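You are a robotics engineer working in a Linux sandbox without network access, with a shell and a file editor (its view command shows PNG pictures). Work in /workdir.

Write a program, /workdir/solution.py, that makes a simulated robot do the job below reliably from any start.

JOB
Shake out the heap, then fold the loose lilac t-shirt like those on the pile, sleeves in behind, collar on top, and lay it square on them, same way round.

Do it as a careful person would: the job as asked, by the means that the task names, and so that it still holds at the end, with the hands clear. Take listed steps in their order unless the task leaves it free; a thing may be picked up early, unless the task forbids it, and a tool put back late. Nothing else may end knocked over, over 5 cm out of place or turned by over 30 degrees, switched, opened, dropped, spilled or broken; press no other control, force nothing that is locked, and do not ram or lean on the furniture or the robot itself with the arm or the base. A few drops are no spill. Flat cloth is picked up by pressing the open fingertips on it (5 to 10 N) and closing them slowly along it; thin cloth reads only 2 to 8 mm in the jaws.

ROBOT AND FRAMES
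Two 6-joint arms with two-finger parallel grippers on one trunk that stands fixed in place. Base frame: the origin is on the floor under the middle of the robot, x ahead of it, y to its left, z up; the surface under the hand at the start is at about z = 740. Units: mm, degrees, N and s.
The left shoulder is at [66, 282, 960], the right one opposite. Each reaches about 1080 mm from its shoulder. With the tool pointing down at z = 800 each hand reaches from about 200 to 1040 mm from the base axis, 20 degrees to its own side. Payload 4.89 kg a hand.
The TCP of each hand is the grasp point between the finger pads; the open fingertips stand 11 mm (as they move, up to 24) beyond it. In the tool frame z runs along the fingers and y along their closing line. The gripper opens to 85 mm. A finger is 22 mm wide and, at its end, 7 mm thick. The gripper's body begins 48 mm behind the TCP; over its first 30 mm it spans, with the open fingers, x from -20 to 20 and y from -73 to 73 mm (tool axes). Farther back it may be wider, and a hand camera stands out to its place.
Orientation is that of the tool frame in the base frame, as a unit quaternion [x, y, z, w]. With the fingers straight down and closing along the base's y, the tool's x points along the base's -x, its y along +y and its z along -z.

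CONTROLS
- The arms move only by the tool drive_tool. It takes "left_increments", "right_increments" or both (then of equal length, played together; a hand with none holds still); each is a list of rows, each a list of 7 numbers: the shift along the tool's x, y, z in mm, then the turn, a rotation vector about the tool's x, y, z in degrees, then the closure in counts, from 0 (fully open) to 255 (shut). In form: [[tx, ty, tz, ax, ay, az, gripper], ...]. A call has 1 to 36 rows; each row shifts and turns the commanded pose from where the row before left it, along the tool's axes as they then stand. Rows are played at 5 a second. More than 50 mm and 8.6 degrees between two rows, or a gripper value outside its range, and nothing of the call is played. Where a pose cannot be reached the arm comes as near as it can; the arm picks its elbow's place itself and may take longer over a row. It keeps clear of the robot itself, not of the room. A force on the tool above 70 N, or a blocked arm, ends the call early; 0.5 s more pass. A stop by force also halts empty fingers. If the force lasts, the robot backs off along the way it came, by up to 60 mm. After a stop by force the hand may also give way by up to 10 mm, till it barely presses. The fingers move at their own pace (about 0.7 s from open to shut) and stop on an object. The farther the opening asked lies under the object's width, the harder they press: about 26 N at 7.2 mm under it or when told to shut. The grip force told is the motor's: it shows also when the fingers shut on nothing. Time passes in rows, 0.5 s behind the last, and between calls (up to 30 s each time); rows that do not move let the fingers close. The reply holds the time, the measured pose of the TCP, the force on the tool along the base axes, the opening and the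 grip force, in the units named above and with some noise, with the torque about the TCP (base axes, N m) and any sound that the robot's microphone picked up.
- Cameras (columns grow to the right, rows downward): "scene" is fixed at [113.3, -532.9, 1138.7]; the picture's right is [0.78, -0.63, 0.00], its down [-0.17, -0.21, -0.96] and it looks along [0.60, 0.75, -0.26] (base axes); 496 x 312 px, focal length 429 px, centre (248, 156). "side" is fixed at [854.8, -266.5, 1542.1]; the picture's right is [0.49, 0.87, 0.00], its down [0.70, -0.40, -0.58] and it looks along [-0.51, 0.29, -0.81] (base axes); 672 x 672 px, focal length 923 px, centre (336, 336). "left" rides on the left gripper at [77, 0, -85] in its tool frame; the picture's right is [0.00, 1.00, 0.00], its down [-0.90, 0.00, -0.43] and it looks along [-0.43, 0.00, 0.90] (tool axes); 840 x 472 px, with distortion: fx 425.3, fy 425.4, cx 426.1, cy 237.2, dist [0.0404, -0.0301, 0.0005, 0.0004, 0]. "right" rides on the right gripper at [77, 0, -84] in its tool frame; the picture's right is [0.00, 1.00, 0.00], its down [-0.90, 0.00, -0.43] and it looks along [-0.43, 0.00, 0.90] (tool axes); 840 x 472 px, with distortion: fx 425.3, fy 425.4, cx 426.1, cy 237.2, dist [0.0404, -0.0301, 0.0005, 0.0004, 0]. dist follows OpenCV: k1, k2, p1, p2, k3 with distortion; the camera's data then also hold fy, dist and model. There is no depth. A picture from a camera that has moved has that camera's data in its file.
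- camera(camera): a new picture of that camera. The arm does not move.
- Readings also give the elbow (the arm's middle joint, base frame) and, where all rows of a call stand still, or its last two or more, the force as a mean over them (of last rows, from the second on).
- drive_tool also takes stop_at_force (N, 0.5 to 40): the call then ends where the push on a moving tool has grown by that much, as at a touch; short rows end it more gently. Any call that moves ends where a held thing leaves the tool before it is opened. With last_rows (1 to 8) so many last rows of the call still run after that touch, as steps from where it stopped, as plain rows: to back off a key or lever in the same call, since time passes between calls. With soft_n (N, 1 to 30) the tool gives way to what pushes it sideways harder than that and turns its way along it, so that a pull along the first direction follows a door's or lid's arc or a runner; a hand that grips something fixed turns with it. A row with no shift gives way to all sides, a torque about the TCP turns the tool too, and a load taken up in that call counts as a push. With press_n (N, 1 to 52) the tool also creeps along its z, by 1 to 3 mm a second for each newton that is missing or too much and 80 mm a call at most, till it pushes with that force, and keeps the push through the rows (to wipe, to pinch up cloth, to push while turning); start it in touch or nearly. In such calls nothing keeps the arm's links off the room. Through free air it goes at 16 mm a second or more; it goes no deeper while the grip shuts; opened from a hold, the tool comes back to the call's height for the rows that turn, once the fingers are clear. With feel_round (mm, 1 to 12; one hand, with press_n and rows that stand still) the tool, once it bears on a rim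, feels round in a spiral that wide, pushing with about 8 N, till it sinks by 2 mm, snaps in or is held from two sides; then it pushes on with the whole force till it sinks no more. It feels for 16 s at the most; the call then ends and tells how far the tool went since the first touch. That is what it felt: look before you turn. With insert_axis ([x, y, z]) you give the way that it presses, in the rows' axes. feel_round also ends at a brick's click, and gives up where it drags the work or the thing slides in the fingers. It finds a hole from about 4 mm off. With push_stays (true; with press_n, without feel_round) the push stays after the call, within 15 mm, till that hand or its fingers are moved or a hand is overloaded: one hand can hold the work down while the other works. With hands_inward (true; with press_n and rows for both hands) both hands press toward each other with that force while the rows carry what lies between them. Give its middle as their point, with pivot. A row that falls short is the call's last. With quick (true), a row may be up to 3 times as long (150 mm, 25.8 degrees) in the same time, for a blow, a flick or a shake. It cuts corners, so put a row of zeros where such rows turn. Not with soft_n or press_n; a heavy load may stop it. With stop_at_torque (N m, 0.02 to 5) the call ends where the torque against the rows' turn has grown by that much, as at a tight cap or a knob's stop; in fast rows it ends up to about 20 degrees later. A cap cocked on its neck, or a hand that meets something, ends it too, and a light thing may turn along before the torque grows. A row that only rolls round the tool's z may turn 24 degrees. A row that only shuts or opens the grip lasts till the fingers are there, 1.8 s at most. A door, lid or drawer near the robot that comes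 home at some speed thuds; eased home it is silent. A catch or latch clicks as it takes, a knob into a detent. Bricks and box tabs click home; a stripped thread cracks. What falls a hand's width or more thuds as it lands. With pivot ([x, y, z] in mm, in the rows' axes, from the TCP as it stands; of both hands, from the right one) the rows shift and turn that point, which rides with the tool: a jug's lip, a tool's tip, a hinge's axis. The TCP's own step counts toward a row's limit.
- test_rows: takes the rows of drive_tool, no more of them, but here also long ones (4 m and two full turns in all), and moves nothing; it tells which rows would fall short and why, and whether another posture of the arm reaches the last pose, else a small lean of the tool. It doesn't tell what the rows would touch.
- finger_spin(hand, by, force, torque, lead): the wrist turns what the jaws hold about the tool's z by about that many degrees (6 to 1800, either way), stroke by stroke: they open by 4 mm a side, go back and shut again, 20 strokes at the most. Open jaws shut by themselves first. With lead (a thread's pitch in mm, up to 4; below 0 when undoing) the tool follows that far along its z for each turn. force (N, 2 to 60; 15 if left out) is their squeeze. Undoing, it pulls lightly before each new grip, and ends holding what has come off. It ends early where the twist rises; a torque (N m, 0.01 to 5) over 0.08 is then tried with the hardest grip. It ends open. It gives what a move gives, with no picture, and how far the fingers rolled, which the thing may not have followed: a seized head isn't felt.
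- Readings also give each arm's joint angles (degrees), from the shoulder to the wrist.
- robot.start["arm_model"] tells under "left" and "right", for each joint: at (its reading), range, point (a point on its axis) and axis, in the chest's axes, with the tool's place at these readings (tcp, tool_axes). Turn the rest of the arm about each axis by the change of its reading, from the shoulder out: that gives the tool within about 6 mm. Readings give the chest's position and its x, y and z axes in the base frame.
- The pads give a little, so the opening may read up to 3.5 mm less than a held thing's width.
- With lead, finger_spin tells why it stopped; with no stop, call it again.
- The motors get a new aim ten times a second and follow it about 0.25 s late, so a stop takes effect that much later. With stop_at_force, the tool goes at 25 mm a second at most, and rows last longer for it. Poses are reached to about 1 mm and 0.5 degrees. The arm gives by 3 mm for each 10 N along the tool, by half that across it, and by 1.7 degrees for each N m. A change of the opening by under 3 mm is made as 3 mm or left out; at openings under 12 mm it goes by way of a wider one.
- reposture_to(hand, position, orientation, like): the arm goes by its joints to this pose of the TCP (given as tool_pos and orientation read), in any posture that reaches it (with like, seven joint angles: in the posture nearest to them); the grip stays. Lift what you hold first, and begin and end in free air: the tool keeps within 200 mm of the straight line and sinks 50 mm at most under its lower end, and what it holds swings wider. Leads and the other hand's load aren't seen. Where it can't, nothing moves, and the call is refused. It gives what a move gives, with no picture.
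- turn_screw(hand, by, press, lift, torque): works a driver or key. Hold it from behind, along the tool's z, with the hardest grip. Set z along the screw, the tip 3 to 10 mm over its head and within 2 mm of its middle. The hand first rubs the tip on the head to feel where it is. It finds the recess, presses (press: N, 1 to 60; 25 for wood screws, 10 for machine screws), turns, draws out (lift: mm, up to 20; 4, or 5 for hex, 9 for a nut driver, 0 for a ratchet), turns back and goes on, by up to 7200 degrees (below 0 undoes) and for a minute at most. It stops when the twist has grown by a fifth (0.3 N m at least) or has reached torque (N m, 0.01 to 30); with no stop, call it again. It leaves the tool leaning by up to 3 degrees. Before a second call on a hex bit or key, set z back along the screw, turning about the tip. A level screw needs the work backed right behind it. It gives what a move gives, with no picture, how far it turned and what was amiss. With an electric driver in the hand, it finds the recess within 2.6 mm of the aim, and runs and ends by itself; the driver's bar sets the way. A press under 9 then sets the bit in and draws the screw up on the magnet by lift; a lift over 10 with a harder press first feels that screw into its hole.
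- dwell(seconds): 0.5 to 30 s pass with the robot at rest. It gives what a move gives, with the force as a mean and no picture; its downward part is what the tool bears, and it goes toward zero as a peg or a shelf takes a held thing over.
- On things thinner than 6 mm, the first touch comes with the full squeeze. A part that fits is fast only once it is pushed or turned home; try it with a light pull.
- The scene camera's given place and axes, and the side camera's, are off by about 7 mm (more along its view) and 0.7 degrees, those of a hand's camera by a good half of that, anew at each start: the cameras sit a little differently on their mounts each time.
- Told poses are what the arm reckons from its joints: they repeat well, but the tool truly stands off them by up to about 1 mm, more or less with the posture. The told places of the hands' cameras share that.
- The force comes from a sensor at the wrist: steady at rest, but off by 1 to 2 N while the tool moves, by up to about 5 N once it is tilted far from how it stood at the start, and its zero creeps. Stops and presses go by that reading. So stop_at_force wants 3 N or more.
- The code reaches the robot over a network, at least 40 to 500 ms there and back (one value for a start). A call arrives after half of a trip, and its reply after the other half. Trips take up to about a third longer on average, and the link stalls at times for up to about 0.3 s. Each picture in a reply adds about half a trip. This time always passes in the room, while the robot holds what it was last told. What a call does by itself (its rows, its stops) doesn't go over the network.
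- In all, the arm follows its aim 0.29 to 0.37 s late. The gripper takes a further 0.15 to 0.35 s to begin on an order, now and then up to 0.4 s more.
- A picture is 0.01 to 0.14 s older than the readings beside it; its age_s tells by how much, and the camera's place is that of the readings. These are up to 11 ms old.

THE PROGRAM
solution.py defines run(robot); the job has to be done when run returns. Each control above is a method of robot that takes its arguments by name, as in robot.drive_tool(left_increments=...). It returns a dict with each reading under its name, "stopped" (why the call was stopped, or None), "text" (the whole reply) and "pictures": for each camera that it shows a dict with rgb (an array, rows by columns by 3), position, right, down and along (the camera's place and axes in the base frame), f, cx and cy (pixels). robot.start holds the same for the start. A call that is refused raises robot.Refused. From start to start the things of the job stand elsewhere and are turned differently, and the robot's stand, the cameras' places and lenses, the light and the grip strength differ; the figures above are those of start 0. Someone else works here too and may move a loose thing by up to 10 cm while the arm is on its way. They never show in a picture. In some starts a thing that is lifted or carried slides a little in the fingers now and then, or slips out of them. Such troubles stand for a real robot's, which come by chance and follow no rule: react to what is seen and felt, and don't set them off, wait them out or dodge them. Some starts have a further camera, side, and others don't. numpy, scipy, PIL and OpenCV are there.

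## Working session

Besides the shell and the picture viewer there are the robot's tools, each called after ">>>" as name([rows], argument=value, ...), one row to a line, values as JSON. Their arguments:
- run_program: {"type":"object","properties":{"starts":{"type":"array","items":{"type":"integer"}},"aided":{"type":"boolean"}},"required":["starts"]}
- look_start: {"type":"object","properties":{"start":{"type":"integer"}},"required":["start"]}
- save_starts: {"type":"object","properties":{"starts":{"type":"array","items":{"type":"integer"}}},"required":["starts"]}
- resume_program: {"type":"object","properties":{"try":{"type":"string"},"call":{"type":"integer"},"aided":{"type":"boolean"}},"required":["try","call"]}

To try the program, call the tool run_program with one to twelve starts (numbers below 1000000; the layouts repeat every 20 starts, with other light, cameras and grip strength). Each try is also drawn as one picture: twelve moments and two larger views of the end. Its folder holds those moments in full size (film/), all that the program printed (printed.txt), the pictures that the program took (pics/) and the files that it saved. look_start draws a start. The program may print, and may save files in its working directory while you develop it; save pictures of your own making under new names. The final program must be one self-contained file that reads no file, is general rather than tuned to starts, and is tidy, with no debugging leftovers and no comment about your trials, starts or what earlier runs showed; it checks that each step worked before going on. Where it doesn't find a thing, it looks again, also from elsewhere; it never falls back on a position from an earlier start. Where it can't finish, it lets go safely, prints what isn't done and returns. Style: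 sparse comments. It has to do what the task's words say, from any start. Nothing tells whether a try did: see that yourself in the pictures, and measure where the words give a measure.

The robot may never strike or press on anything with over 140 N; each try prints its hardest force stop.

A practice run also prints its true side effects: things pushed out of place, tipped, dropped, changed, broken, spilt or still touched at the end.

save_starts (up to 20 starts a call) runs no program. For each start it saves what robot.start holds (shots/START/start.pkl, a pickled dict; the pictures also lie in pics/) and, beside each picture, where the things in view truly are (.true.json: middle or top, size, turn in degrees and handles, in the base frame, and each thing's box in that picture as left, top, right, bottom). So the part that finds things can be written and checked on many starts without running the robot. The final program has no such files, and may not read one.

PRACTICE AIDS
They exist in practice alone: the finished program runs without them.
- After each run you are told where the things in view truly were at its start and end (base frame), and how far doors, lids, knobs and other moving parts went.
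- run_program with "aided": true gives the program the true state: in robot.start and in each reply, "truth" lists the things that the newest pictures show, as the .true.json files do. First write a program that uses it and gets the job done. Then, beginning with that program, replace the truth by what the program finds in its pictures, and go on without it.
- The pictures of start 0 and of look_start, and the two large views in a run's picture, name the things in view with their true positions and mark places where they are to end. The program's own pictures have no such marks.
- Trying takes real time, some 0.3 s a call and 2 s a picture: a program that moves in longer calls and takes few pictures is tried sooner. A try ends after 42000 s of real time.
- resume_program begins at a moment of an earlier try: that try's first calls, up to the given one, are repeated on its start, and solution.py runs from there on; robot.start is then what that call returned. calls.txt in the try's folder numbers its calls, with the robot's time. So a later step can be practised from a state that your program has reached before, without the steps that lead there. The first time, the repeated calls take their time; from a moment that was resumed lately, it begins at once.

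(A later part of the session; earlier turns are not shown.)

```bash
cd /workdir; for s in 0 9 7 12; do echo == $s; ls runs/013_start$s; cut -c1-260 runs/013_start$s/printed.txt | grep -v -e ' shift ' -e taut | tail -42; done
```

```text
== 0
pics
printed.txt
solution.py
key 9085 {'longer': 6, 'grip_opening': 85, 'grip_inset': 42, 'press_open': 3, 'repinch': 8}
6 t4 r15 survey | truth [[406, 44, 744], [510, 71, 742], [419, -73, 752], [431, 112, 741]] neck [609.0, 21.0, 745.0] open 0.12 top 884.0
6 t4 r15 corners [(402 38 118) (430 -88 104) (585 -37 112) (649 114 112) (579 173 123) (407 123 137)] 0
6 t4 r15 tip [432. -90.]
9 t10 r174 pressed {r:-0.1} | r [445. -69. 739.] gap 56.4 grip 0 F [-1. 1.6 2.3]
10 t12 r344 pressed {r:-0.1} | r [446. -68. 738.] gap 56.8 grip 2 F [-1.8 0.1 8. ]
11 t17 r822 pinched | r [445. -68. 743.] gap 7.2 grip 11 F [0. 2.4 7.2]
15 t30 r1828 trail [623.1 -85.6] 758 | truth [[628, -88, 742], [588, -294, 765], [513, -545, 1055], [514, -263, 741]] neck [528.0, -537.0, 759.0] open 0.2 top 1076.0
18 t37 r2552 pressed {l:-0.8} | l [ 622. -107. 740.] gap 46.8 grip 1 F [0.6 0.2 6.2] r [ 530. -538. 1050.] gap 6.8 grip 10 F [-0.3 1.2 0.1]
19 t40 r2839 pinched | l [ 622. -108. 743.] gap 4.4 grip 15 F [ 0.6 -0.2 6.1] r [ 530. -538. 1050.] gap 6.8 grip 10 F [-0.4 1.2 0.3]
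30 t64 r4635 survey | truth [[353, 220, 746], [588, -73, 741], [343, -545, 755], [725, -47, 741]] neck [605.0, -390.0, 742.0] open 0.61 top 777.0
30 t64 r4635 corners [(353 -558 61) (560 -452 129) (668 -345 123) (728 -26 117) (641 5 137) (354 245 78) (301 -418 125)] 0
35 t72 r4803 pressed {l:-1.2 r:0.2} | l [717. -42. 740.] gap 46.8 grip 2 F [-1.6 0.4 7.5] r [ 351. -540. 739.] gap 46.4 grip 0 F [-0.1 1.6 0.1]
36 t74 r4891 pressed {l:-1.2 r:0.2} | l [717. -42. 740.] gap 46.8 grip 1 F [ 0.3 -0.5 5.5] r [ 351. -540. 738.] gap 46.4 grip 1 F [-0.9 2.1 6.9]
   STOP 37 stopped in row 1 (right hand): the force on the tool passed its limit at 70 N (the readings are from after the stop); the commanded pose is now the measured one
38 t77 r5116 pinched | l [718. -42. 743.] gap 4.0 grip 26 F [-0.2 1. 2.7] r [ 351. -540. 741.] gap 3.6 grip 26 F [0. 1.5 0.5]
49 t100 r6252 survey | truth [[822, 125, 753], [834, -338, 744], [334, -477, 762], [361, 202, 754]] neck [436.0, -147.0, 751.0] open 0.76 top 777.0
49 t100 r6252 corners [(324 -481 87) (438 -423 115) (833 -331 100) (838 120 84) (434 160 115) (351 225 68)] 1
54 t109 r6390 pressed {l:0.2 r:0} | l [825. 105. 740.] gap 46.4 grip 1 F [0.4 0.6 5.6] r [ 821. -325. 740.] gap 46.4 grip 1 F [0.1 1.2 6.2]
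55 t111 r6478 pinched | l [825. 104. 743.] gap 2.4 grip 25 F [1. 0.8 5.3] r [ 822. -324. 743.] gap 2.4 grip 25 F [0.1 0.7 6.7]
60 t122 r6847 hem hold 470 | truth [[822, 125, 753], [834, -338, 744], [334, -477, 762], [361, 202, 754]] neck [436.0, -147.0, 751.0] open 0.76 top 777.0
65 t135 r7288 survey | truth [[926, 214, 742], [920, -268, 757], [378, -352, 765], [375, 205, 746]] neck [269.0, -52.0, 742.0] open 0.93 top 778.0
65 t135 r7288 flat [256.7 -42.6] 0.928 670 0.0136 [ 66. 207. 294. 279. 260. 239. 238. 237. 238. 237. 238. 247.] [ -94. -221. -318. -315. -294. -237. -238. -237. -238. -237. -238. -233.]
70 t143 r7402 pressed {l:0.6 r:0} | l [906. 197. 746.] gap 42.4 grip 1 F [ 0. -0.2 5.1] r [369. 237. 749.] gap 42.0 grip 1 F [-1.4 -0.7 5. ]
71 t145 r7559 pinched | l [907. 196. 748.] gap 3.6 grip 26 F [ 0.9 -1.3 7. ] r [370. 237. 751.] gap 3.2 grip 26 F [ 1.3 -0.4 7.7]
77 t154 r8015 survey | truth [[930, 52, 759], [934, -242, 759], [395, -350, 765], [385, 92, 755]] neck [272.0, -46.0, 742.0] open 0.74 top 777.0
77 t154 r8015 half 20 [131.9 133.5] [ 76. 147. 152. 151. 150. 153. 154. 155. 154. 153. 150. 149.] [ -88. -213. -294. -311. -288. -223. -220. -219. -216. -215. -214. -213.]
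82 t163 r8148 pressed {r:0 l:-0.7} | l [ 381. -319. 747.] gap 42.4 grip 0 F [0.8 1.1 4.9] r [ 911. -236. 747.] gap 42.0 grip 0 F [-1.6 0.8 2.4]
83 t165 r8247 pressed {r:0 l:-0.7} | l [ 382. -320. 746.] gap 42.4 grip 0 F [1. 0.6 4.2] r [ 912. -236. 747.] gap 42.4 grip 1 F [-1.7 0.9 5.1]
84 t168 r8415 pinched | l [ 382. -320. 748.] gap 2.0 grip 26 F [3.1 0.9 7. ] r [ 912. -235. 749.] gap 2.8 grip 26 F [-1.3 2.4 7.3]
90 t179 r8999 survey | truth [[934, 36, 761], [926, -141, 761], [375, -117, 765], [390, 91, 755]] neck [275.0, -46.0, 742.0] open 0.56 top 775.0
90 t179 r8999 strip left 140 4.52 [-70. 137. 144. 141. 142. 145. 146. 147. 148. 149. 148. 146.] [ -94. -135. -138. -141. -144. -147. -148. -147. -148. -147. -143. -132.]
95 t186 r9136 pressed {l:-0.8 r:-0.1} | l [298. 78. 742.] gap 48.8 grip 1 F [ 0.6 -0.2 4.9] r [ 293. -151. 742.] gap 48.4 grip 0 F [-0.3 0.7 5.4]
96 t189 r9313 pinched | l [298. 78. 745.] gap 3.6 grip 26 F [-0.6 -0.8 5.5] r [ 293. -151. 745.] gap 4.0 grip 26 F [0.7 2.6 6.2]
98 t192 r9503 across 674 32.6 474 513 | l [ 338. 79. 1117.] gap 3.6 grip 26 F [ 0.4 0.5 -0.9] r [ 353. -149. 1117.] gap 3.6 grip 25 F [-0.3 1.9 -1.4]
104 t202 r10104 survey | truth [[745, 45, 749], [728, -158, 760], [666, -127, 758], [678, 68, 753]] neck [801.0, -31.0, 742.0] open 0.3 top 789.0
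104 t202 r10104 packet 348 12.5 {l:[343.4 128.2] r:[ 351.2 -127.7]} [ 60. 150. 152. 152. 152. 152. 144. 122.] [ -94. -150. -152. -152. -152. -152. -138. -142.] 0.12
109 t211 r10411 pressed {l:0.2 r:-0.2} | l [739. 112. 733.] gap 85.6 grip 0 F [-1.4 0.2 8.4] r [ 762. -148. 735.] gap 85.6 grip 1 F [-1.3 2.7 7.1]
== 9
pics
printed.txt
solution.py
key 8763 {'longer': 6, 'grip_kind': 'fold', 'grip_opening': 52, 'press_open': 3, 'flip_sweep': 0}
6 t5 r17 survey | truth [[406, 45, 744], [510, 71, 742], [419, -73, 752], [431, 112, 741]] neck [609.0, 21.0, 745.0] open 0.12 top 884.0
6 t5 r17 corners [(428 -92 102) (581 -42 111) (645 107 112) (575 167 123) (404 117 135) (400 34 117)] 0
6 t5 r17 tip [434. -90.]
9 t11 r168 pressed {r:0.5} | r [445. -69. 739.] gap 56.4 grip 0 F [ 0. -0.2 1. ]
10 t13 r324 pressed {r:0.5} | r [446. -69. 738.] gap 56.4 grip 1 F [-1.1 -1. 7.3]
11 t16 r537 pinched | r [445. -69. 742.] gap 6.0 grip 24 F [-0.6 1.5 5.5]
15 t28 r1529 trail [ 625. -112.4] 732 | truth [[620, -111, 742], [508, -345, 759], [510, -544, 1055], [517, -322, 741]] neck [472.0, -472.0, 782.0] open 0.19 top 1079.0
18 t33 r1953 pressed {l:0.1} | l [ 628. -134. 740.] gap 46.4 grip 1 F [-0.4 0.4 5.8] r [ 524. -538. 1050.] gap 6.0 grip 23 F [ 0.1 0.4 -0.1]
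== 7
calls.txt
film
film.png
pics
printed.txt
solution.py
6 t6 r21 corners [(460 50 137) (532 -35 129) (695 17 120) (640 193 105) (479 150 106)] 0
6 t6 r21 tip [630. 202.]
9 t12 r232 pressed {r:0.7} | r [623. 182. 739.] gap 56.8 grip 1 F [-0.9 -0.8 5.9]
10 t15 r435 pinched | r [623. 183. 743.] gap 6.4 grip 20 F [1.2 1.1 7.4]
14 t29 r1469 trail [556.5 -26.9] 807 | truth [[564, -25, 756], [493, -278, 764], [597, -535, 1057], [592, -240, 741]] neck [548.0, -559.0, 770.0] open 0.23 top 1076.0
17 t35 r2028 pressed {l:-0.3} | l [557. -47. 738.] gap 46.7 grip 2 F [-0.2 0.7 7.6] r [ 582. -541. 1052.] gap 6.4 grip 20 F [ 0.4 0.8 -0.4]
18 t37 r2225 pinched | l [557. -49. 741.] gap 4.4 grip 27 F [ 0.4 -0.1 6.7] r [ 582. -541. 1052.] gap 6.4 grip 19 F [ 0.3 0.4 -0.2]
   REFUSED 23 the controller broke the call off; the robot may have moved
28 t59 r4002 survey | truth [[381, 287, 749], [666, -51, 744], [332, -508, 759], [769, -12, 741]] neck [641.0, -360.0, 742.0] open 0.59 top 780.0
28 t59 r4002 corners [(334 -520 67) (599 -425 130) (707 -320 126) (776 5 106) (671 34 112) (383 277 48)] 0
28 t59 r4002 tip [382. 278.]
31 t65 r4015 pressed {r:0} | r [388. 255. 741.] gap 55.9 grip 0 F [ 0.2 -0.1 0.8]
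32 t67 r4021 pressed {r:0} | r [388. 255. 736.] gap 56.8 grip 1 F [ 0.9 -3.6 7.8]
   STOP 33 stopped in row 1 (right hand): the held thing left the tool; the commanded pose is now the measured one
34 t70 r4202 pinched | r [388. 255. 741.] gap 3.9 grip 28 F [ 0.1 -0.2 4.5]
38 t82 r4989 trail [498.5 -12.3] 828 | truth [[609, -526, 1066], [638, -466, 742], [494, -11, 749], [545, -393, 741]] neck [497.0, -143.0, 742.0] open 0.25 top 1080.0
41 t87 r5287 pressed {l:0.6} | l [507. -31. 740.] gap 46.7 grip 1 F [-0.1 0.1 5.2] r [ 583. -540. 1050.] gap 3.7 grip 28 F [0.4 0.3 0.6]
42 t93 r5669 pinched | l [507. -31. 743.] gap 6.0 grip 11 F [ 1.5 -1.1 6.5] r [ 583. -540. 1050.] gap 3.7 grip 28 F [0.4 0.2 0.6]
51 t113 r6556 survey | truth [[379, -437, 780], [661, -187, 762], [370, 268, 744], [747, -236, 741]] neck [650.0, 110.0, 742.0] open 0.57 top 782.0
51 t113 r6556 corners [(376 -497 75) (661 -287 119) (751 -262 99) (708 65 123) (609 174 127) (374 269 86)] 0
56 t122 r6676 pressed {l:0.4 r:0.6} | l [377. 252. 739.] gap 46.7 grip 1 F [ 0.3 -0.6 6.3] r [ 737. -249. 740.] gap 46.5 grip 1 F [-0.4 0.6 7.1]
57 t128 r7057 pinched | l [377. 252. 741.] gap 5.3 grip 27 F [ 0.8 -0.7 5.5] r [ 738. -249. 743.] gap 4.4 grip 5 F [-0.6 -0.5 4.8]
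68 t152 r8241 survey | truth [[885, -319, 742], [848, 158, 742], [383, 280, 744], [411, -410, 746]] neck [489.0, -53.0, 746.0] open 0.72 top 770.0
68 t152 r8241 corners [(398 -436 56) (483 -368 112) (882 -315 95) (852 153 101) (388 277 65)] 1
73 t161 r8417 pressed {l:-0.8 r:0.9} | l [839. 144. 739.] gap 46.7 grip 1 F [ 1.1 -0.5 7.6] r [ 868. -304. 740.] gap 46.5 grip 1 F [0. 0.8 5. ]
74 t163 r8536 pinched | l [838. 144. 742.] gap 3.2 grip 28 F [ 1.2 -1.6 5. ] r [ 868. -304. 743.] gap 3.9 grip 27 F [-0.1 0.6 6.7]
79 t174 r9050 hem hold 470 | truth [[885, -319, 742], [848, 158, 742], [383, 280, 744], [411, -410, 746]] neck [489.0, -53.0, 746.0] open 0.72 top 770.0
84 t186 r9420 survey | truth [[983, -272, 742], [990, 214, 742], [414, 243, 741], [436, -283, 741]] neck [322.0, -19.0, 742.0] open 0.91 top 766.0
84 t186 r9420 flat [315.8 -27.2] 0.227 676 0.101 [ 84. 226. 310. 284. 257. 239. 237. 239. 240. 240. 240. 240.] [ -66. -188. -298. -288. -275. -239. -239. -237. -238. -240. -240. -250.]
84 t186 r9420 corners [(314 -84 135) (434 -322 109) (992 -272 91) (986 211 95) (433 281 99) (310 47 134)] 1
89 t194 r9538 pressed {l:0.9 r:2.2} | l [975. 199. 741.] gap 46.5 grip 1 F [-0.7 -1.6 5.2] r [ 974. -253. 742.] gap 46.5 grip 1 F [-1.4 -0.4 5.3]
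90 t196 r9693 pinched | l [974. 198. 743.] gap 3.2 grip 28 F [-0.6 -3.7 6.7] r [ 973. -251. 745.] gap 2.8 grip 28 F [0.7 4.4 6.2]
   TEXT 94 right hand out of reach, approached as far as the arm can: row 4 (row 4: the arm would meet the other arm; short by 21.0 mm and 0.0 degrees)
   TEXT 95 right hand out of reach, approached as far as the arm can: row 2 (row 2: the arm would meet the other arm; short by 9.0 mm and 0.0 degrees)
98 t212 r10557 survey | truth [[388, 60, 773], [756, 64, 748], [839, -176, 741], [343, -201, 741]] neck [581.0, -113.0, 742.0] open 0.51 top 789.0
103 t222 r10846 pressed {l:-0.2 r:0.4} | l [368. 85. 741.] gap 46.7 grip 1 F [ 0. -0.2 5.4] r [779. 93. 741.] gap 46.5 grip 1 F [-1.1 0.3 5.6]
104 t224 r11147 pinched | l [368. 85. 745.] gap 4.8 grip 28 F [ 1.3 -1.1 6.6] r [780. 93. 743.] gap 4.4 grip 28 F [ 0.4 -0.6 5.3]
108 t234 r11779 hem hold 438 | truth [[388, 60, 773], [756, 64, 748], [839, -176, 741], [343, -201, 741]] neck [581.0, -113.0, 742.0] open 0.51 top 789.0
113 t248 r12256 survey | truth [[961, 181, 758], [956, -223, 753], [499, -281, 754], [489, 227, 754]] neck [389.0, -52.0, 742.0] open 0.84 top 780.0
113 t248 r12256 flat [380.4 -50.5] 2.69 621 0.018 [ 78. 201. 296. 292. 265. 238. 239. 238. 237. 237. 242.] [ -87. -222. -298. -279. -260. -241. -240. -238. -237. -236. -233.]
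113 t248 r12256 corners [(379 -129 131) (509 -341 113) (1009 -240 116) (1010 221 80) (497 261 109) (374 20 134)] 1
QUIT
== 12
calls.txt
film
film.png
pics
printed.txt
solution.py
6 t5 r19 tip [630. 200.]
9 t12 r232 pressed {r:0.8} | r [619. 180. 742.] gap 56.4 grip 0 F [ 0. -0.3 1.2]
10 t14 r388 pressed {r:0.8} | r [619. 179. 738.] gap 56.4 grip 1 F [-1.8 0.6 6.2]
11 t20 r855 pinched | r [619. 179. 742.] gap 6.4 grip 14 F [0.5 0.1 6.3]
15 t34 r1936 trail [519.9 -32.9] 804 | truth [[523, -31, 756], [595, -380, 741], [594, -534, 1057], [536, -235, 741]] neck [569.0, -554.0, 770.0] open 0.22 top 1077.0
18 t39 r2520 pressed {l:-0.4} | l [523. -53. 738.] gap 46.8 grip 2 F [-0.9 1.6 6.5] r [ 578. -540. 1051.] gap 6.4 grip 14 F [ 0. -0.3 0.2]
19 t41 r2746 pinched | l [522. -53. 740.] gap 4.4 grip 31 F [-1.8 0. 7. ] r [ 578. -540. 1051.] gap 6.4 grip 14 F [-0.1 0.1 0.4]
   REFUSED 24 the controller broke the call off; the robot may have moved
29 t64 r4656 survey | truth [[376, 195, 751], [650, -140, 742], [356, -602, 770], [762, -89, 741]] neck [633.0, -441.0, 742.0] open 0.59 top 791.0
29 t64 r4656 corners [(365 -628 61) (589 -512 126) (698 -402 125) (765 -71 108) (653 -48 135) (372 190 43)] 0
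29 t64 r4656 tip [372. 192.]
32 t71 r4671 pressed {r:0.9} | r [379. 169. 744.] gap 56.0 grip 0 F [-0.4 -0.6 1.5]
33 t73 r4677 pressed {r:0.9} | r [379. 169. 736.] gap 56.0 grip 0 F [-0.6 0. 0.5]
34 t75 r4684 pressed {r:0.9} | r [380. 169. 735.] gap 56.8 grip 2 F [-0.9 -1.3 7.5]
35 t78 r4777 pinched | r [379. 170. 740.] gap 3.6 grip 30 F [-0.4 -0.2 6.7]
39 t91 r5465 trail [600.6 -11.1] 823 | truth [[603, -525, 1064], [625, -416, 749], [599, -10, 754], [560, -312, 765]] neck [528.0, -213.0, 742.0] open 0.25 top 1077.0
42 t98 r5811 pressed {l:-0.4} | l [593. -31. 739.] gap 46.8 grip 2 F [0.2 1.7 8.1] r [ 580. -538. 1051.] gap 3.6 grip 31 F [-0.5 0. 0.4]
43 t100 r5954 pinched | l [593. -31. 742.] gap 5.2 grip 31 F [ 0.4 -0.6 5.9] r [ 580. -538. 1051.] gap 3.6 grip 31 F [-0.5 0. 0.4]
52 t122 r6861 survey | truth [[379, -589, 747], [680, -259, 748], [411, 211, 753], [775, -319, 741]] neck [650.0, 33.0, 742.0] open 0.59 top 768.0
52 t122 r6861 corners [(370 -595 45) (648 -373 124) (777 -349 101) (705 -12 125) (609 94 128) (405 212 64)] 0
57 t130 r7028 pressed {l:0.1 r:0.7} | l [404. 197. 738.] gap 46.4 grip 1 F [-0.5 -0.1 8.3] r [ 762. -332. 740.] gap 46.4 grip 1 F [-1.1 0.7 5.9]
58 t135 r7394 pinched | l [404. 197. 740.] gap 5.2 grip 8 F [0.5 0. 4.3] r [ 762. -332. 742.] gap 4.0 grip 9 F [-1.5 -0.1 4.9]
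69 t159 r8470 survey | truth [[877, -391, 742], [821, 83, 742], [416, 131, 759], [408, -522, 747]] neck [480.0, -159.0, 746.0] open 0.72 top 779.0
69 t159 r8470 corners [(394 -550 46) (475 -466 115) (869 -392 97) (820 79 97) (411 138 69)] 1
74 t168 r8635 pressed {l:-0.4 r:0} | l [807. 71. 740.] gap 46.8 grip 2 F [-0.4 1.1 7.8] r [ 858. -378. 740.] gap 46.0 grip 1 F [-0.9 0.3 6.1]
75 t174 r8926 pinched | l [807. 70. 742.] gap 2.8 grip 30 F [-0.5 0.3 7.3] r [ 858. -378. 742.] gap 4.4 grip 11 F [-1.4 0.4 5.9]
80 t185 r9361 hem hold 470 | truth [[877, -391, 742], [821, 83, 742], [416, 131, 759], [408, -522, 747]] neck [480.0, -159.0, 746.0] open 0.72 top 779.0
85 t198 r9899 survey | truth [[980, -330, 742], [986, 155, 742], [412, 177, 741], [420, -319, 741]] neck [318.0, -80.0, 742.0] open 0.93 top 760.0
85 t198 r9899 flat [307.7 -85.9] -0.227 678 0.104 [ 83. 221. 307. 284. 260. 242. 240. 241. 241. 241. 239. 241.] [ -75. -193. -295. -282. -266. -242. -242. -239. -239. -241. -241. -247.]
85 t198 r9899 corners [(304 -154 132) (418 -378 110) (986 -334 89) (984 148 97) (425 219 105) (302 -13 133)] 1
90 t207 r10075 pressed {l:-1.6 r:0.7} | l [972. 135. 742.] gap 46.8 grip 2 F [-0.8 0.6 5. ] r [ 975. -316. 741.] gap 46.4 grip 1 F [-1.1 -0.2 4.9]
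91 t209 r10251 pinched | l [973. 133. 745.] gap 4.4 grip 31 F [ 0.1 -2.9 7.2] r [ 974. -315. 743.] gap 3.2 grip 31 F [-0.2 3. 5.8]
   TEXT 95 right hand out of reach, approached as far as the arm can: row 4 (row 4: the arm would meet the other arm; short by 21.0 mm and 0.0 degrees)
   TEXT 96 right hand out of reach, approached as far as the arm can: row 2 (row 2: the arm would meet the other arm; short by 3.0 mm and 0.0 degrees)
99 t226 r11450 survey | truth [[424, 71, 745], [797, 122, 763], [832, -194, 741], [364, -223, 741]] neck [573.0, -95.0, 743.0] open 0.56 top 794.0
104 t234 r11583 pressed {l:-0.4 r:2} | l [386. 107. 739.] gap 46.4 grip 1 F [0.7 0.9 5.6] r [820. 162. 745.] gap 46.0 grip 0 F [-1.4 0. 5.6]
105 t239 r11970 pinched | l [386. 106. 742.] gap 4.0 grip 11 F [ 0.8 -0.7 6. ] r [819. 163. 748.] gap 6.4 grip 5 F [-1.5 0.1 6.1]
109 t250 r12504 hem hold 438 | truth [[424, 71, 745], [797, 122, 763], [832, -194, 741], [364, -223, 741]] neck [573.0, -95.0, 743.0] open 0.56 top 794.0
114 t264 r12886 survey | truth [[899, 110, 757], [918, -332, 757], [478, -287, 772], [612, 217, 753]] neck [426.0, 23.0, 742.0] open 0.75 top 786.0
114 t264 r12886 flat [401.9 -20.4] -6.24 592 0.0199 [-21. 152. 203. 252. 262. 247. 223. 232. 234. 233. 183.] [ -37. -210. -286. -275. -247. -226. -230. -233. -233. -234. -248.]
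114 t264 r12886 corners [(469 -312 115) (943 -339 107) (1009 132 112) (713 198 125) (643 233 98) (425 91 120) (392 -49 129)] 0
QUIT
```

```bash
cd /workdir/runs; for d in 00[5-9]* 01*; do if [ ! -f $d/calls.txt ]; then echo == $d; tail -3 $d/printed.txt | cut -c1-220; fi; done; grep -h -B1 -A1 REFUSED 01*/printed.txt | cut -c1-200; grep -h 'left the tool' 00[7-9]*/printed.txt 01*/printed.txt | cut -c1-120 | sort | uniq -c | sort -rn | head -30
```

```text
== 008_start4
opened t29.9 r833 [ 382.2 -191.6  747.5] 49.7 0.0 [-0.3  0.8 -0.4] None
low t31.1 r867 [ 384.  -191.3  745.3] 49.7 0.0 [ 0.5  0.7 -0.5] None
pressed t32.9 r1021 [ 384.  -191.5  736.7] 50.4 2.3 [-1.6 -1.  11.6] None
== 011_start1
11 t21 r516 pinched | r [449. -71. 742.] gap 5.9 grip 20 F [0.7 1.3 8.4]
15 t36 r1234 trail [613.5 -91.3] 750 | truth [[617, -92, 742], [500, -332, 766], [517, -546, 1049], [514, -311, 741]] neck [494.0, -453.0, 784.0] open 0.19 top 1079.0
18 t43 r1606 pressed {l:0.1} | l [ 617. -113. 741.] gap 46.8 grip 2 F [-1.1 1.3 8.1] r [ 530. -541. 1050.] gap 5.9 grip 20 F [-0.5 -0.2 -0.7]
== 011_start13
11 t18 r506 pinched | r [457. -68. 743.] gap 7.2 grip 14 F [-1. 0.6 8.2]
15 t32 r1168 trail [ 631.3 -128.8] 718 | truth [[630, -130, 742], [587, -330, 775], [509, -537, 1048], [523, -292, 746]] neck [474.0, -460.0, 795.0] open 0.18 top 1079.0
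18 t38 r1469 pressed {l:-1.2} | l [ 629. -150. 740.] gap 46.7 grip 2 F [-1. 1.6 8.2] r [ 529. -538. 1051.] gap 6.8 grip 12 F [-0.2 0. -0.4]
== 013_start0
106 t206 r10116 shift left [4. 0.]
107 t206 r10119 shift right [ 8. -6.]
109 t211 r10411 pressed {l:0.2 r:-0.2} | l [739. 112. 733.] gap 85.6 grip 0 F [-1.4 0.2 8.4] r [ 762. -148. 735.] gap 85.6 grip 1 F [-1.3 2.7 7.1]
== 013_start9
11 t16 r537 pinched | r [445. -69. 742.] gap 6.0 grip 24 F [-0.6 1.5 5.5]
15 t28 r1529 trail [ 625. -112.4] 732 | truth [[620, -111, 742], [508, -345, 759], [510, -544, 1055], [517, -322, 741]] neck [472.0, -472.0, 782.0] open 0.19 top 1079.0
18 t33 r1953 pressed {l:0.1} | l [ 628. -134. 740.] gap 46.4 grip 1 F [-0.4 0.4 5.8] r [ 524. -538. 1050.] gap 6.0 grip 23 F [ 0.1 0.4 -0.1]
22 t49 r3447 taut 754 3.3
   REFUSED 24 the controller broke the call off; the robot may have moved
29 t64 r4656 survey | truth [[376, 195, 751], [650, -140, 742], [356, -602, 770], [762, -89, 741]] neck [633.0, -441.0, 742.0] open 0.59 top 791.0
--
24 t52 r3505 taut 768 2.65
   REFUSED 26 the controller broke the call off; the robot may have moved
31 t67 r4604 survey | truth [[347, 308, 757], [590, -20, 742], [339, -481, 754], [718, 10, 741]] neck [605.0, -328.0, 742.0] open 0.61 top 777.0
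--
21 t44 r2858 taut 754 2.7
   REFUSED 23 the controller broke the call off; the robot may have moved
28 t59 r4002 survey | truth [[381, 287, 749], [666, -51, 744], [332, -508, 759], [769, -12, 741]] neck [641.0, -360.0, 742.0] open 0.59 top 780.0
      1    STOP 70 stopped in row 15 (right hand): the held thing left the tool; the commanded pose is now the measured one
      1    STOP 49 stopped in row 10 (right hand): the held thing left the tool; the commanded pose is now the measured one
      1    STOP 43 stopped in row 3 (left hand): the held thing left the tool; the commanded pose is now the measured one
      1    STOP 33 stopped in row 1 (right hand): the held thing left the tool; the commanded pose is now the measured one
      1    STOP 28 stopped in row 11 (right hand): the held thing left the tool; the commanded pose is now the measured one
```

```bash
cd /workdir/runs; for d in 008* 009* 010*; do echo == $d; cut -c1-200 $d/printed.txt | head -40; done | head -150
```

```text
== 008_start0
real start 1798454176.7272632 0.0
low t6.7 r33 [445.9 -67.  747.9] 50.4 0.1 [0.5 1.3 0.3] None
pressed t8.6 r101 [446.3 -67.1 740. ] 51.1 1.3 [-0.2 -0.4  6.4] None
closed C t12.4 r268 [446.  -66.8 744.1] 6.4 16.1 [0.9 1.5 5.6] None
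    clock: 12.4 / left_tool_pos: [347.9, 447.9, 1344.4] / left_orientation: [0.0, 1.0, -0.001, -0.006] / left_contact_force: [-0.3, 0.3, 0.0] / left_torque: [-0.03, -0.04, 0.0] / left_finger_gap: 85.2
dragged t14.2 r337 [ 416.7 -134.3  751.4] 6.0 15.1 [ 0.8  1.2 -0.1] None
opened t15.8 r398 [ 416.6 -134.2  751.5] 50.4 0.0 [ 0.5  0.8 -0.1] None
low t17.1 r426 [ 417.3 -134.1  745.6] 50.4 0.1 [-0.3  0.9  0. ] None
pressed t19.9 r490 [ 417.1 -133.5  738.4] 49.6 2.7 [-3.   0.7 11.1] None
closed E t26.5 r751 [ 417.1 -133.9  742.8] 6.8 13.3 [-0.8  1.   3.5] None
    clock: 26.5 / left_tool_pos: [347.7, 448.0, 1344.5] / left_orientation: [0.0, 1.0, -0.001, -0.006] / left_contact_force: [0.6, 0.0, -0.3] / left_torque: [0.0, 0.06, 0.0] / left_finger_gap: 85.2 / 
dragged t28.2 r814 [ 388.1 -197.6  748. ] 6.8 13.4 [ 0.   1.3 -0.1] None
opened t30.5 r937 [ 388.  -197.7  747.8] 50.0 0.0 [-0.2  1.3 -0.6] None
low t31.7 r1027 [ 389.3 -197.9  744.9] 50.0 0.0 [-0.6  0.7  0. ] None
pressed t33.6 r1216 [ 389.  -198.5  736.9] 51.1 2.3 [-1.  -1.3 12.7] None
closed A t35.6 r1437 [ 389.7 -198.   740.5] 4.8 25.2 [-0.5 -0.4  1.6] stopped in row 1 (right hand): the force on the tool passed its limit at 70 N (the readings are from after the stop); the commande
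    clock: 35.6 / left_tool_pos: [348.0, 448.0, 1344.4] / left_orientation: [0.0, 1.0, -0.001, -0.006] / left_contact_force: [0.2, 0.3, -0.6] / left_mean force: [0.57, 0.28, -0.6] / left_torque: [-0.0
dragged t37.2 r1610 [ 360.2 -261.9  754.2] 4.8 25.8 [ 0.3  1.6 -0.4] None
opened t39.1 r1781 [ 360.1 -261.8  754. ] 50.4 0.0 [-0.3  1.3 -0.3] None
heap t42.1 r1913 [515.5  53.8 790.4] 50.4 0.0 [-0.4  1.4  0.4] None
heap press t43.9 r2081 [515.3  53.3 776.2] 50.4 0.3 [0.4 1.3 0. ] None
heap press t45.8 r2257 [515.5  53.7 766.9] 50.4 0.0 [-0.4  1.   1. ] None
heap press t47.6 r2412 [515.6  53.6 760.7] 50.4 0.5 [-0.3  1.6  2.4] None
real end 1798456588.4360566
== 008_start1
real start 1798454177.2794957 0.0
low t9.6 r38 [441.9 -75.  748.7] 50.3 0.0 [0.1 1.  0.7] None
pressed t11.6 r102 [442.3 -74.9 739. ] 50.3 1.7 [-1.  -0.6  7.7] None
closed E t18.3 r367 [441.9 -74.  742.4] 6.2 13.5 [0.5 1.7 6.7] None
    clock: 18.3 / left_tool_pos: [348.9, 337.3, 1344.2] / left_orientation: [0.0, 1.0, 0.0, 0.001] / left_contact_force: [-0.7, 0.1, -0.3] / left_torque: [-0.01, -0.11, 0.0] / left_finger_gap: 85.0 / 
dragged t20.1 r436 [ 406.7 -137.   748.7] 6.2 13.6 [0.3 0.9 0.1] None
opened t21.8 r485 [ 406.7 -136.9  748.7] 49.9 0.0 [ 0.6  1.1 -0.1] None
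low t23.1 r512 [ 406.8 -135.3  745.1] 49.9 0.1 [0.1 0.9 0.5] None
pressed t25.1 r569 [ 406.2 -135.   738. ] 50.7 2.7 [-1.6 -0.6  9.4] None
closed A t28.5 r689 [ 406.9 -135.1  741.3] 4.3 45.1 [-2.2  0.3  8.5] None
    clock: 28.5 / left_tool_pos: [348.8, 337.3, 1344.2] / left_orientation: [0.0, 1.0, 0.0, 0.001] / left_contact_force: [-1.0, 0.1, -0.3] / left_mean force: [-0.71, -0.22, -0.24] / left_torque: [-0.0
dragged t30.2 r751 [ 370.4 -195.7  748.2] 4.3 45.2 [0.1 1.7 0.8] None
opened t32.0 r809 [ 370.3 -195.7  748.1] 49.9 0.1 [-0.1  1.   0.1] None
low t33.6 r841 [ 370.4 -196.2  744.9] 49.9 0.0 [0.6 0.7 0.5] None
pressed t35.5 r931 [ 370.  -196.   737.7] 50.7 2.8 [-1.8  0.2 11.4] None
closed D t40.0 r1411 [ 370.8 -195.5  741.1] 3.1 44.6 [-3.6  1.5 27.6] None
    clock: 40.0 / left_tool_pos: [348.7, 337.3, 1344.2] / left_orientation: [0.0, 1.0, 0.0, 0.0] / left_contact_force: [-0.2, 0.3, -1.1] / left_torque: [-0.05, -0.03, 0.0] / left_finger_gap: 85.0 / le
dragged t41.7 r1598 [ 334.3 -256.2  748.9] 3.1 44.6 [0.3 1.  0.4] None
opened t43.5 r1739 [ 334.5 -255.9  748.9] 49.9 0.1 [0.1 0.8 0.4] None
real end 1798455916.2621508
== 008_start13
real start 1798454177.220684 0.0
low t9.3 r70 [448.3 -76.9 747.9] 50.5 0.1 [-0.5 -0.9  0.2] None
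pressed t11.2 r133 [447.9 -76.7 740.1] 50.5 0.1 [-0.6  0.1  1.5] None
closed F t17.1 r362 [448.3 -76.1 742.5] 6.8 10.3 [-0.3  1.5  7. ] None
    clock: 17.1 / left_tool_pos: [350.2, 501.1, 1344.4] / left_orientation: [0.001, 1.0, 0.001, -0.005] / left_contact_force: [-1.0, 0.4, -0.9] / left_torque: [-0.05, -0.13, -0.01] / left_finger_gap: 
dragged t18.7 r431 [ 418.2 -142.3  751.5] 6.5 9.6 [ 0.  -0.4  0.4] None
opened t20.3 r479 [ 418.5 -142.5  752. ] 50.2 0.1 [ 0.  -0.6  0.2] None
low t21.6 r513 [ 418.7 -141.5  745.3] 50.2 0.0 [-0.4 -0.1  1. ] None
pressed t23.4 r572 [ 418.5 -141.   737.9] 51.3 1.4 [-1.3 -0.6  8.6] None
closed C t32.1 r860 [ 419.1 -141.   741.9] 8.4 3.3 [-1.7 -0.4  7.3] None
    clock: 32.1 / left_tool_pos: [350.1, 501.1, 1344.4] / left_orientation: [0.001, 1.0, 0.001, -0.005] / left_contact_force: [-0.2, 0.3, -0.7] / left_torque: [-0.03, -0.01, 0.01] / left_finger_gap: 8
dragged t33.8 r1033 [ 389.  -205.6  751.8] 4.9 23.0 [0.2 0.5 0.2] None
opened t35.4 r1216 [ 389.5 -205.6  751.5] 50.5 0.0 [-0.7 -0.2  0.1] None
low t36.6 r1316 [ 389.7 -205.9  745.7] 50.5 0.1 [0.4 0.3 0.8] None
pressed t38.5 r1438 [ 389.6 -205.8  737.1] 50.9 0.9 [ 0.4 -1.4  6.4] None
closed E t41.4 r1624 [ 388.7 -205.5  740.6] 3.4 25.6 [-5.2  0.8 17.3] None
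    clock: 41.4 / left_tool_pos: [350.0, 501.0, 1345.0] / left_orientation: [0.001, 1.0, 0.001, -0.005] / left_contact_force: [-0.3, 0.2, -1.2] / left_torque: [-0.03, -0.04, 0.01] / left_finger_gap: 8
dragged t43.0 r1756 [ 361.  -269.1  749.2] 3.4 26.2 [ 0.4 -0.1  1. ] None
opened t44.7 r1928 [ 361.1 -269.2  749.2] 50.2 0.0 [ 0.5 -0.3  1.3] None
real end 1798456105.3016331
== 008_start16
real start 1798454177.5418973 0.0
low t8.2 r53 [750.9   2.1 752. ] 50.8 1.3 [ 0.  -0.7  7.7] None
pressed t10.0 r139 [751.    1.9 752. ] 50.8 1.6 [-0.1 -0.1  8.3] None
closed B t13.5 r327 [751.5   1.  753.8] 8.3 26.7 [-0.3 -0.9  8.9] None
    clock: 13.5 / left_tool_pos: [504.8, 467.5, 1345.2] / left_orientation: [0.001, 1.0, 0.0, 0.0] / left_contact_force: [0.3, 0.4, -0.1] / left_torque: [-0.06, 0.03, 0.01] / left_finger_gap: 85.2 / l
dragged t15.1 r410 [783.  -59.5 750.6] 8.0 25.9 [-0.4  1.7  3.5] None
opened t17.6 r498 [784.2 -58.7 748.5] 50.3 0.0 [0.8 0.5 0.5] None
low t18.7 r549 [784.  -61.5 745.5] 50.3 0.4 [0.4 0.  0.8] None
pressed t20.5 r621 [784.4 -61.2 741.5] 50.8 1.4 [-0.7  0.   7.6] None
closed D t23.8 r772 [784.5 -60.9 744.7] 8.3 27.0 [-0.9 -0.9 10.3] None
    clock: 23.8 / left_tool_pos: [504.6, 467.5, 1345.3] / left_orientation: [0.001, 1.0, 0.0, 0.0] / left_contact_force: [0.1, 0.3, 0.0] / left_torque: [-0.03, 0.01, 0.02] / left_finger_gap: 85.2 / le
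dragged t25.4 r846 [ 816.  -122.8  749.3] 8.0 26.2 [-0.5  1.5  0.9] None
opened t27.0 r978 [ 816.1 -122.8  748.9] 50.3 0.0 [0.1 1.  0.2] None
low t28.1 r1096 [ 817.6 -121.6  745.5] 50.3 0.0 [0.8 1.  0.4] None
pressed t29.9 r1317 [ 817.7 -121.4  739. ] 50.8 0.9 [0.3 0.5 6.6] None
closed F t32.7 r1680 [ 817.7 -121.8  742.6] 8.0 22.6 [-0.3 -0.2  5.9] None
    clock: 32.7 / left_tool_pos: [504.8, 467.6, 1345.2] / left_orientation: [0.001, 1.0, 0.0, 0.0] / left_contact_force: [0.1, -0.1, 0.4] / left_torque: [0.02, 0.03, 0.01] / left_finger_gap: 85.2 / le
dragged t34.3 r1857 [ 849.7 -184.   751.1] 8.0 22.3 [-0.1  1.5  0.4] None
opened t35.8 r2011 [ 849.7 -184.   750.9] 50.0 0.0 [0.2 1.2 0.4] None
heap t38.8 r2065 [683.7  77.  788.9] 50.0 0.0 [0.9 0.7 1.1] None
heap press t40.6 r2071 [683.8  76.9 773.8] 50.0 0.1 [0.5 0.5 0.8] None
heap press t42.3 r2078 [684.   77.  760.6] 50.0 0.0 [0.1 0.  0.8] None
heap press t44.1 r2158 [684.3  77.4 746.4] 50.0 0.0 [0.7 0.3 0.7] None
real end 1798456335.6923842
== 008_start4
real start 1798454174.1931386 0.0
low t9.3 r65 [446.7 -66.  747.8] 50.4 0.0 [-0.8  0.8  0.7] None
pressed t11.1 r126 [447.3 -65.9 739.1] 51.1 2.5 [-1.  -1.1 10.2] None
closed A t16.9 r393 [449.5 -65.3 742.4] 8.0 13.4 [ 1.3 -0.5 18.7] None
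    clock: 16.9 / left_tool_pos: [348.7, 512.0, 1343.9] / left_orientation: [0.0, 1.0, 0.0, 0.0] / left_contact_force: [-0.2, -0.1, 0.1] / left_mean force: [0.01, -0.19, 0.25] / left_torque: [0.02, -0
dragged t18.5 r463 [ 412.5 -129.7  747.8] 6.6 8.8 [0.3 1.  1. ] None
opened t20.8 r541 [ 412.6 -129.8  747.3] 50.0 0.1 [ 0.3  0.9 -0.9] None
low t22.0 r562 [ 415.2 -128.8  744.4] 50.0 0.0 [ 0.   0.4 -1.1] None
pressed t23.8 r613 [ 414.7 -128.6  737.6] 51.1 2.2 [-0.9  1.4  8.4] None
closed B t26.8 r723 [ 415.4 -128.7  741.6] 5.9 26.1 [1.3 1.1 7.6] None
    clock: 26.8 / left_tool_pos: [348.6, 512.0, 1344.0] / left_orientation: [-0.001, 1.0, 0.0, 0.0] / left_contact_force: [-0.3, 0.0, 0.3] / left_torque: [0.0, -0.03, -0.01] / left_finger_gap: 85.0 / 
dragged t28.4 r777 [ 382.3 -191.5  747.9] 5.9 26.3 [ 0.3  1.  -0.5] None
opened t29.9 r833 [ 382.2 -191.6  747.5] 49.7 0.0 [-0.3  0.8 -0.4] None
low t31.1 r867 [ 384.  -191.3  745.3] 49.7 0.0 [ 0.5  0.7 -0.5] None
pressed t32.9 r1021 [ 384.  -191.5  736.7] 50.4 2.3 [-1.6 -1.  11.6] None
== 008_start7
real start 1798454176.2947803 0.0
low t8.9 r57 [640.6  -5.  752.4] 51.3 2.1 [-1.1  0.  10.6] None
pressed t10.7 r141 [640.1  -4.7 753.6] 50.8 1.5 [ 0.  -0.4  7.5] None
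closed D t14.1 r333 [640.9  -5.6 755.9] 11.5 25.3 [-0.5 -1.8  9.1] None
    clock: 14.1 / left_tool_pos: [401.4, 537.6, 1344.4] / left_orientation: [0.001, 1.0, 0.0, 0.0] / left_contact_force: [1.4, -0.2, 0.5] / left_torque: [0.05, 0.21, 0.0] / left_finger_gap: 85.1 / lef
dragged t15.7 r421 [672.1 -66.1 752.6] 10.3 22.5 [-1.1  2.4  5.6] None
opened t19.2 r578 [673.9 -65.7 753.1] 50.4 0.1 [0.7 0.3 0.6] None
low t20.6 r629 [672.  -66.3 741.7] 50.8 0.5 [-0.6 -0.1  2.2] None
pressed t22.4 r711 [671.8 -66.1 739.7] 50.8 1.4 [-0.5 -0.2  7.4] None
closed F t25.9 r880 [671.6 -66.  743.2] 10.8 24.9 [-1.2 -0.5  6.8] None
    clock: 25.9 / left_tool_pos: [401.6, 537.6, 1344.4] / left_orientation: [0.001, 1.0, 0.0, 0.0] / left_contact_force: [1.4, -0.4, 0.4] / left_torque: [0.06, 0.22, 0.0] / left_finger_gap: 85.1 / lef
dragged t27.5 r1090 [ 704.3 -129.7  751.5] 10.8 24.3 [0.  1.4 0.9] None
opened t28.9 r1286 [ 704.4 -129.9  751.3] 49.7 0.0 [0.4 0.6 0.1] None
low t30.2 r1437 [ 704.3 -129.6  744.8] 49.7 0.1 [0.  0.3 0. ] None
pressed t32.0 r1614 [ 705.2 -129.   738.3] 50.4 1.9 [0.1 1.4 7.6] None
closed B t35.6 r2036 [ 706.  -128.4  742.3] 9.9 25.7 [ 1.9  1.6 13.8] None
    clock: 35.6 / left_tool_pos: [401.4, 537.7, 1344.4] / left_orientation: [0.001, 1.0, 0.0, 0.0] / left_contact_force: [0.4, -0.4, -0.2] / left_torque: [0.08, 0.07, 0.0] / left_finger_gap: 85.1 / le
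dragged t37.2 r2198 [ 734.3 -192.9  747.4] 9.9 24.3 [-0.1  0.5  0.5] None
opened t38.7 r2371 [ 734.4 -192.8  747.5] 49.9 0.0 [0.1 0.1 0.6] None
real end 1798456547.2365503
== 009_start0
real start 1798456732.4590623 2.5
real end 1798456755.407786
== 010_start13
real start 1798456825.388857 2.6
real end 1798456850.285097
```

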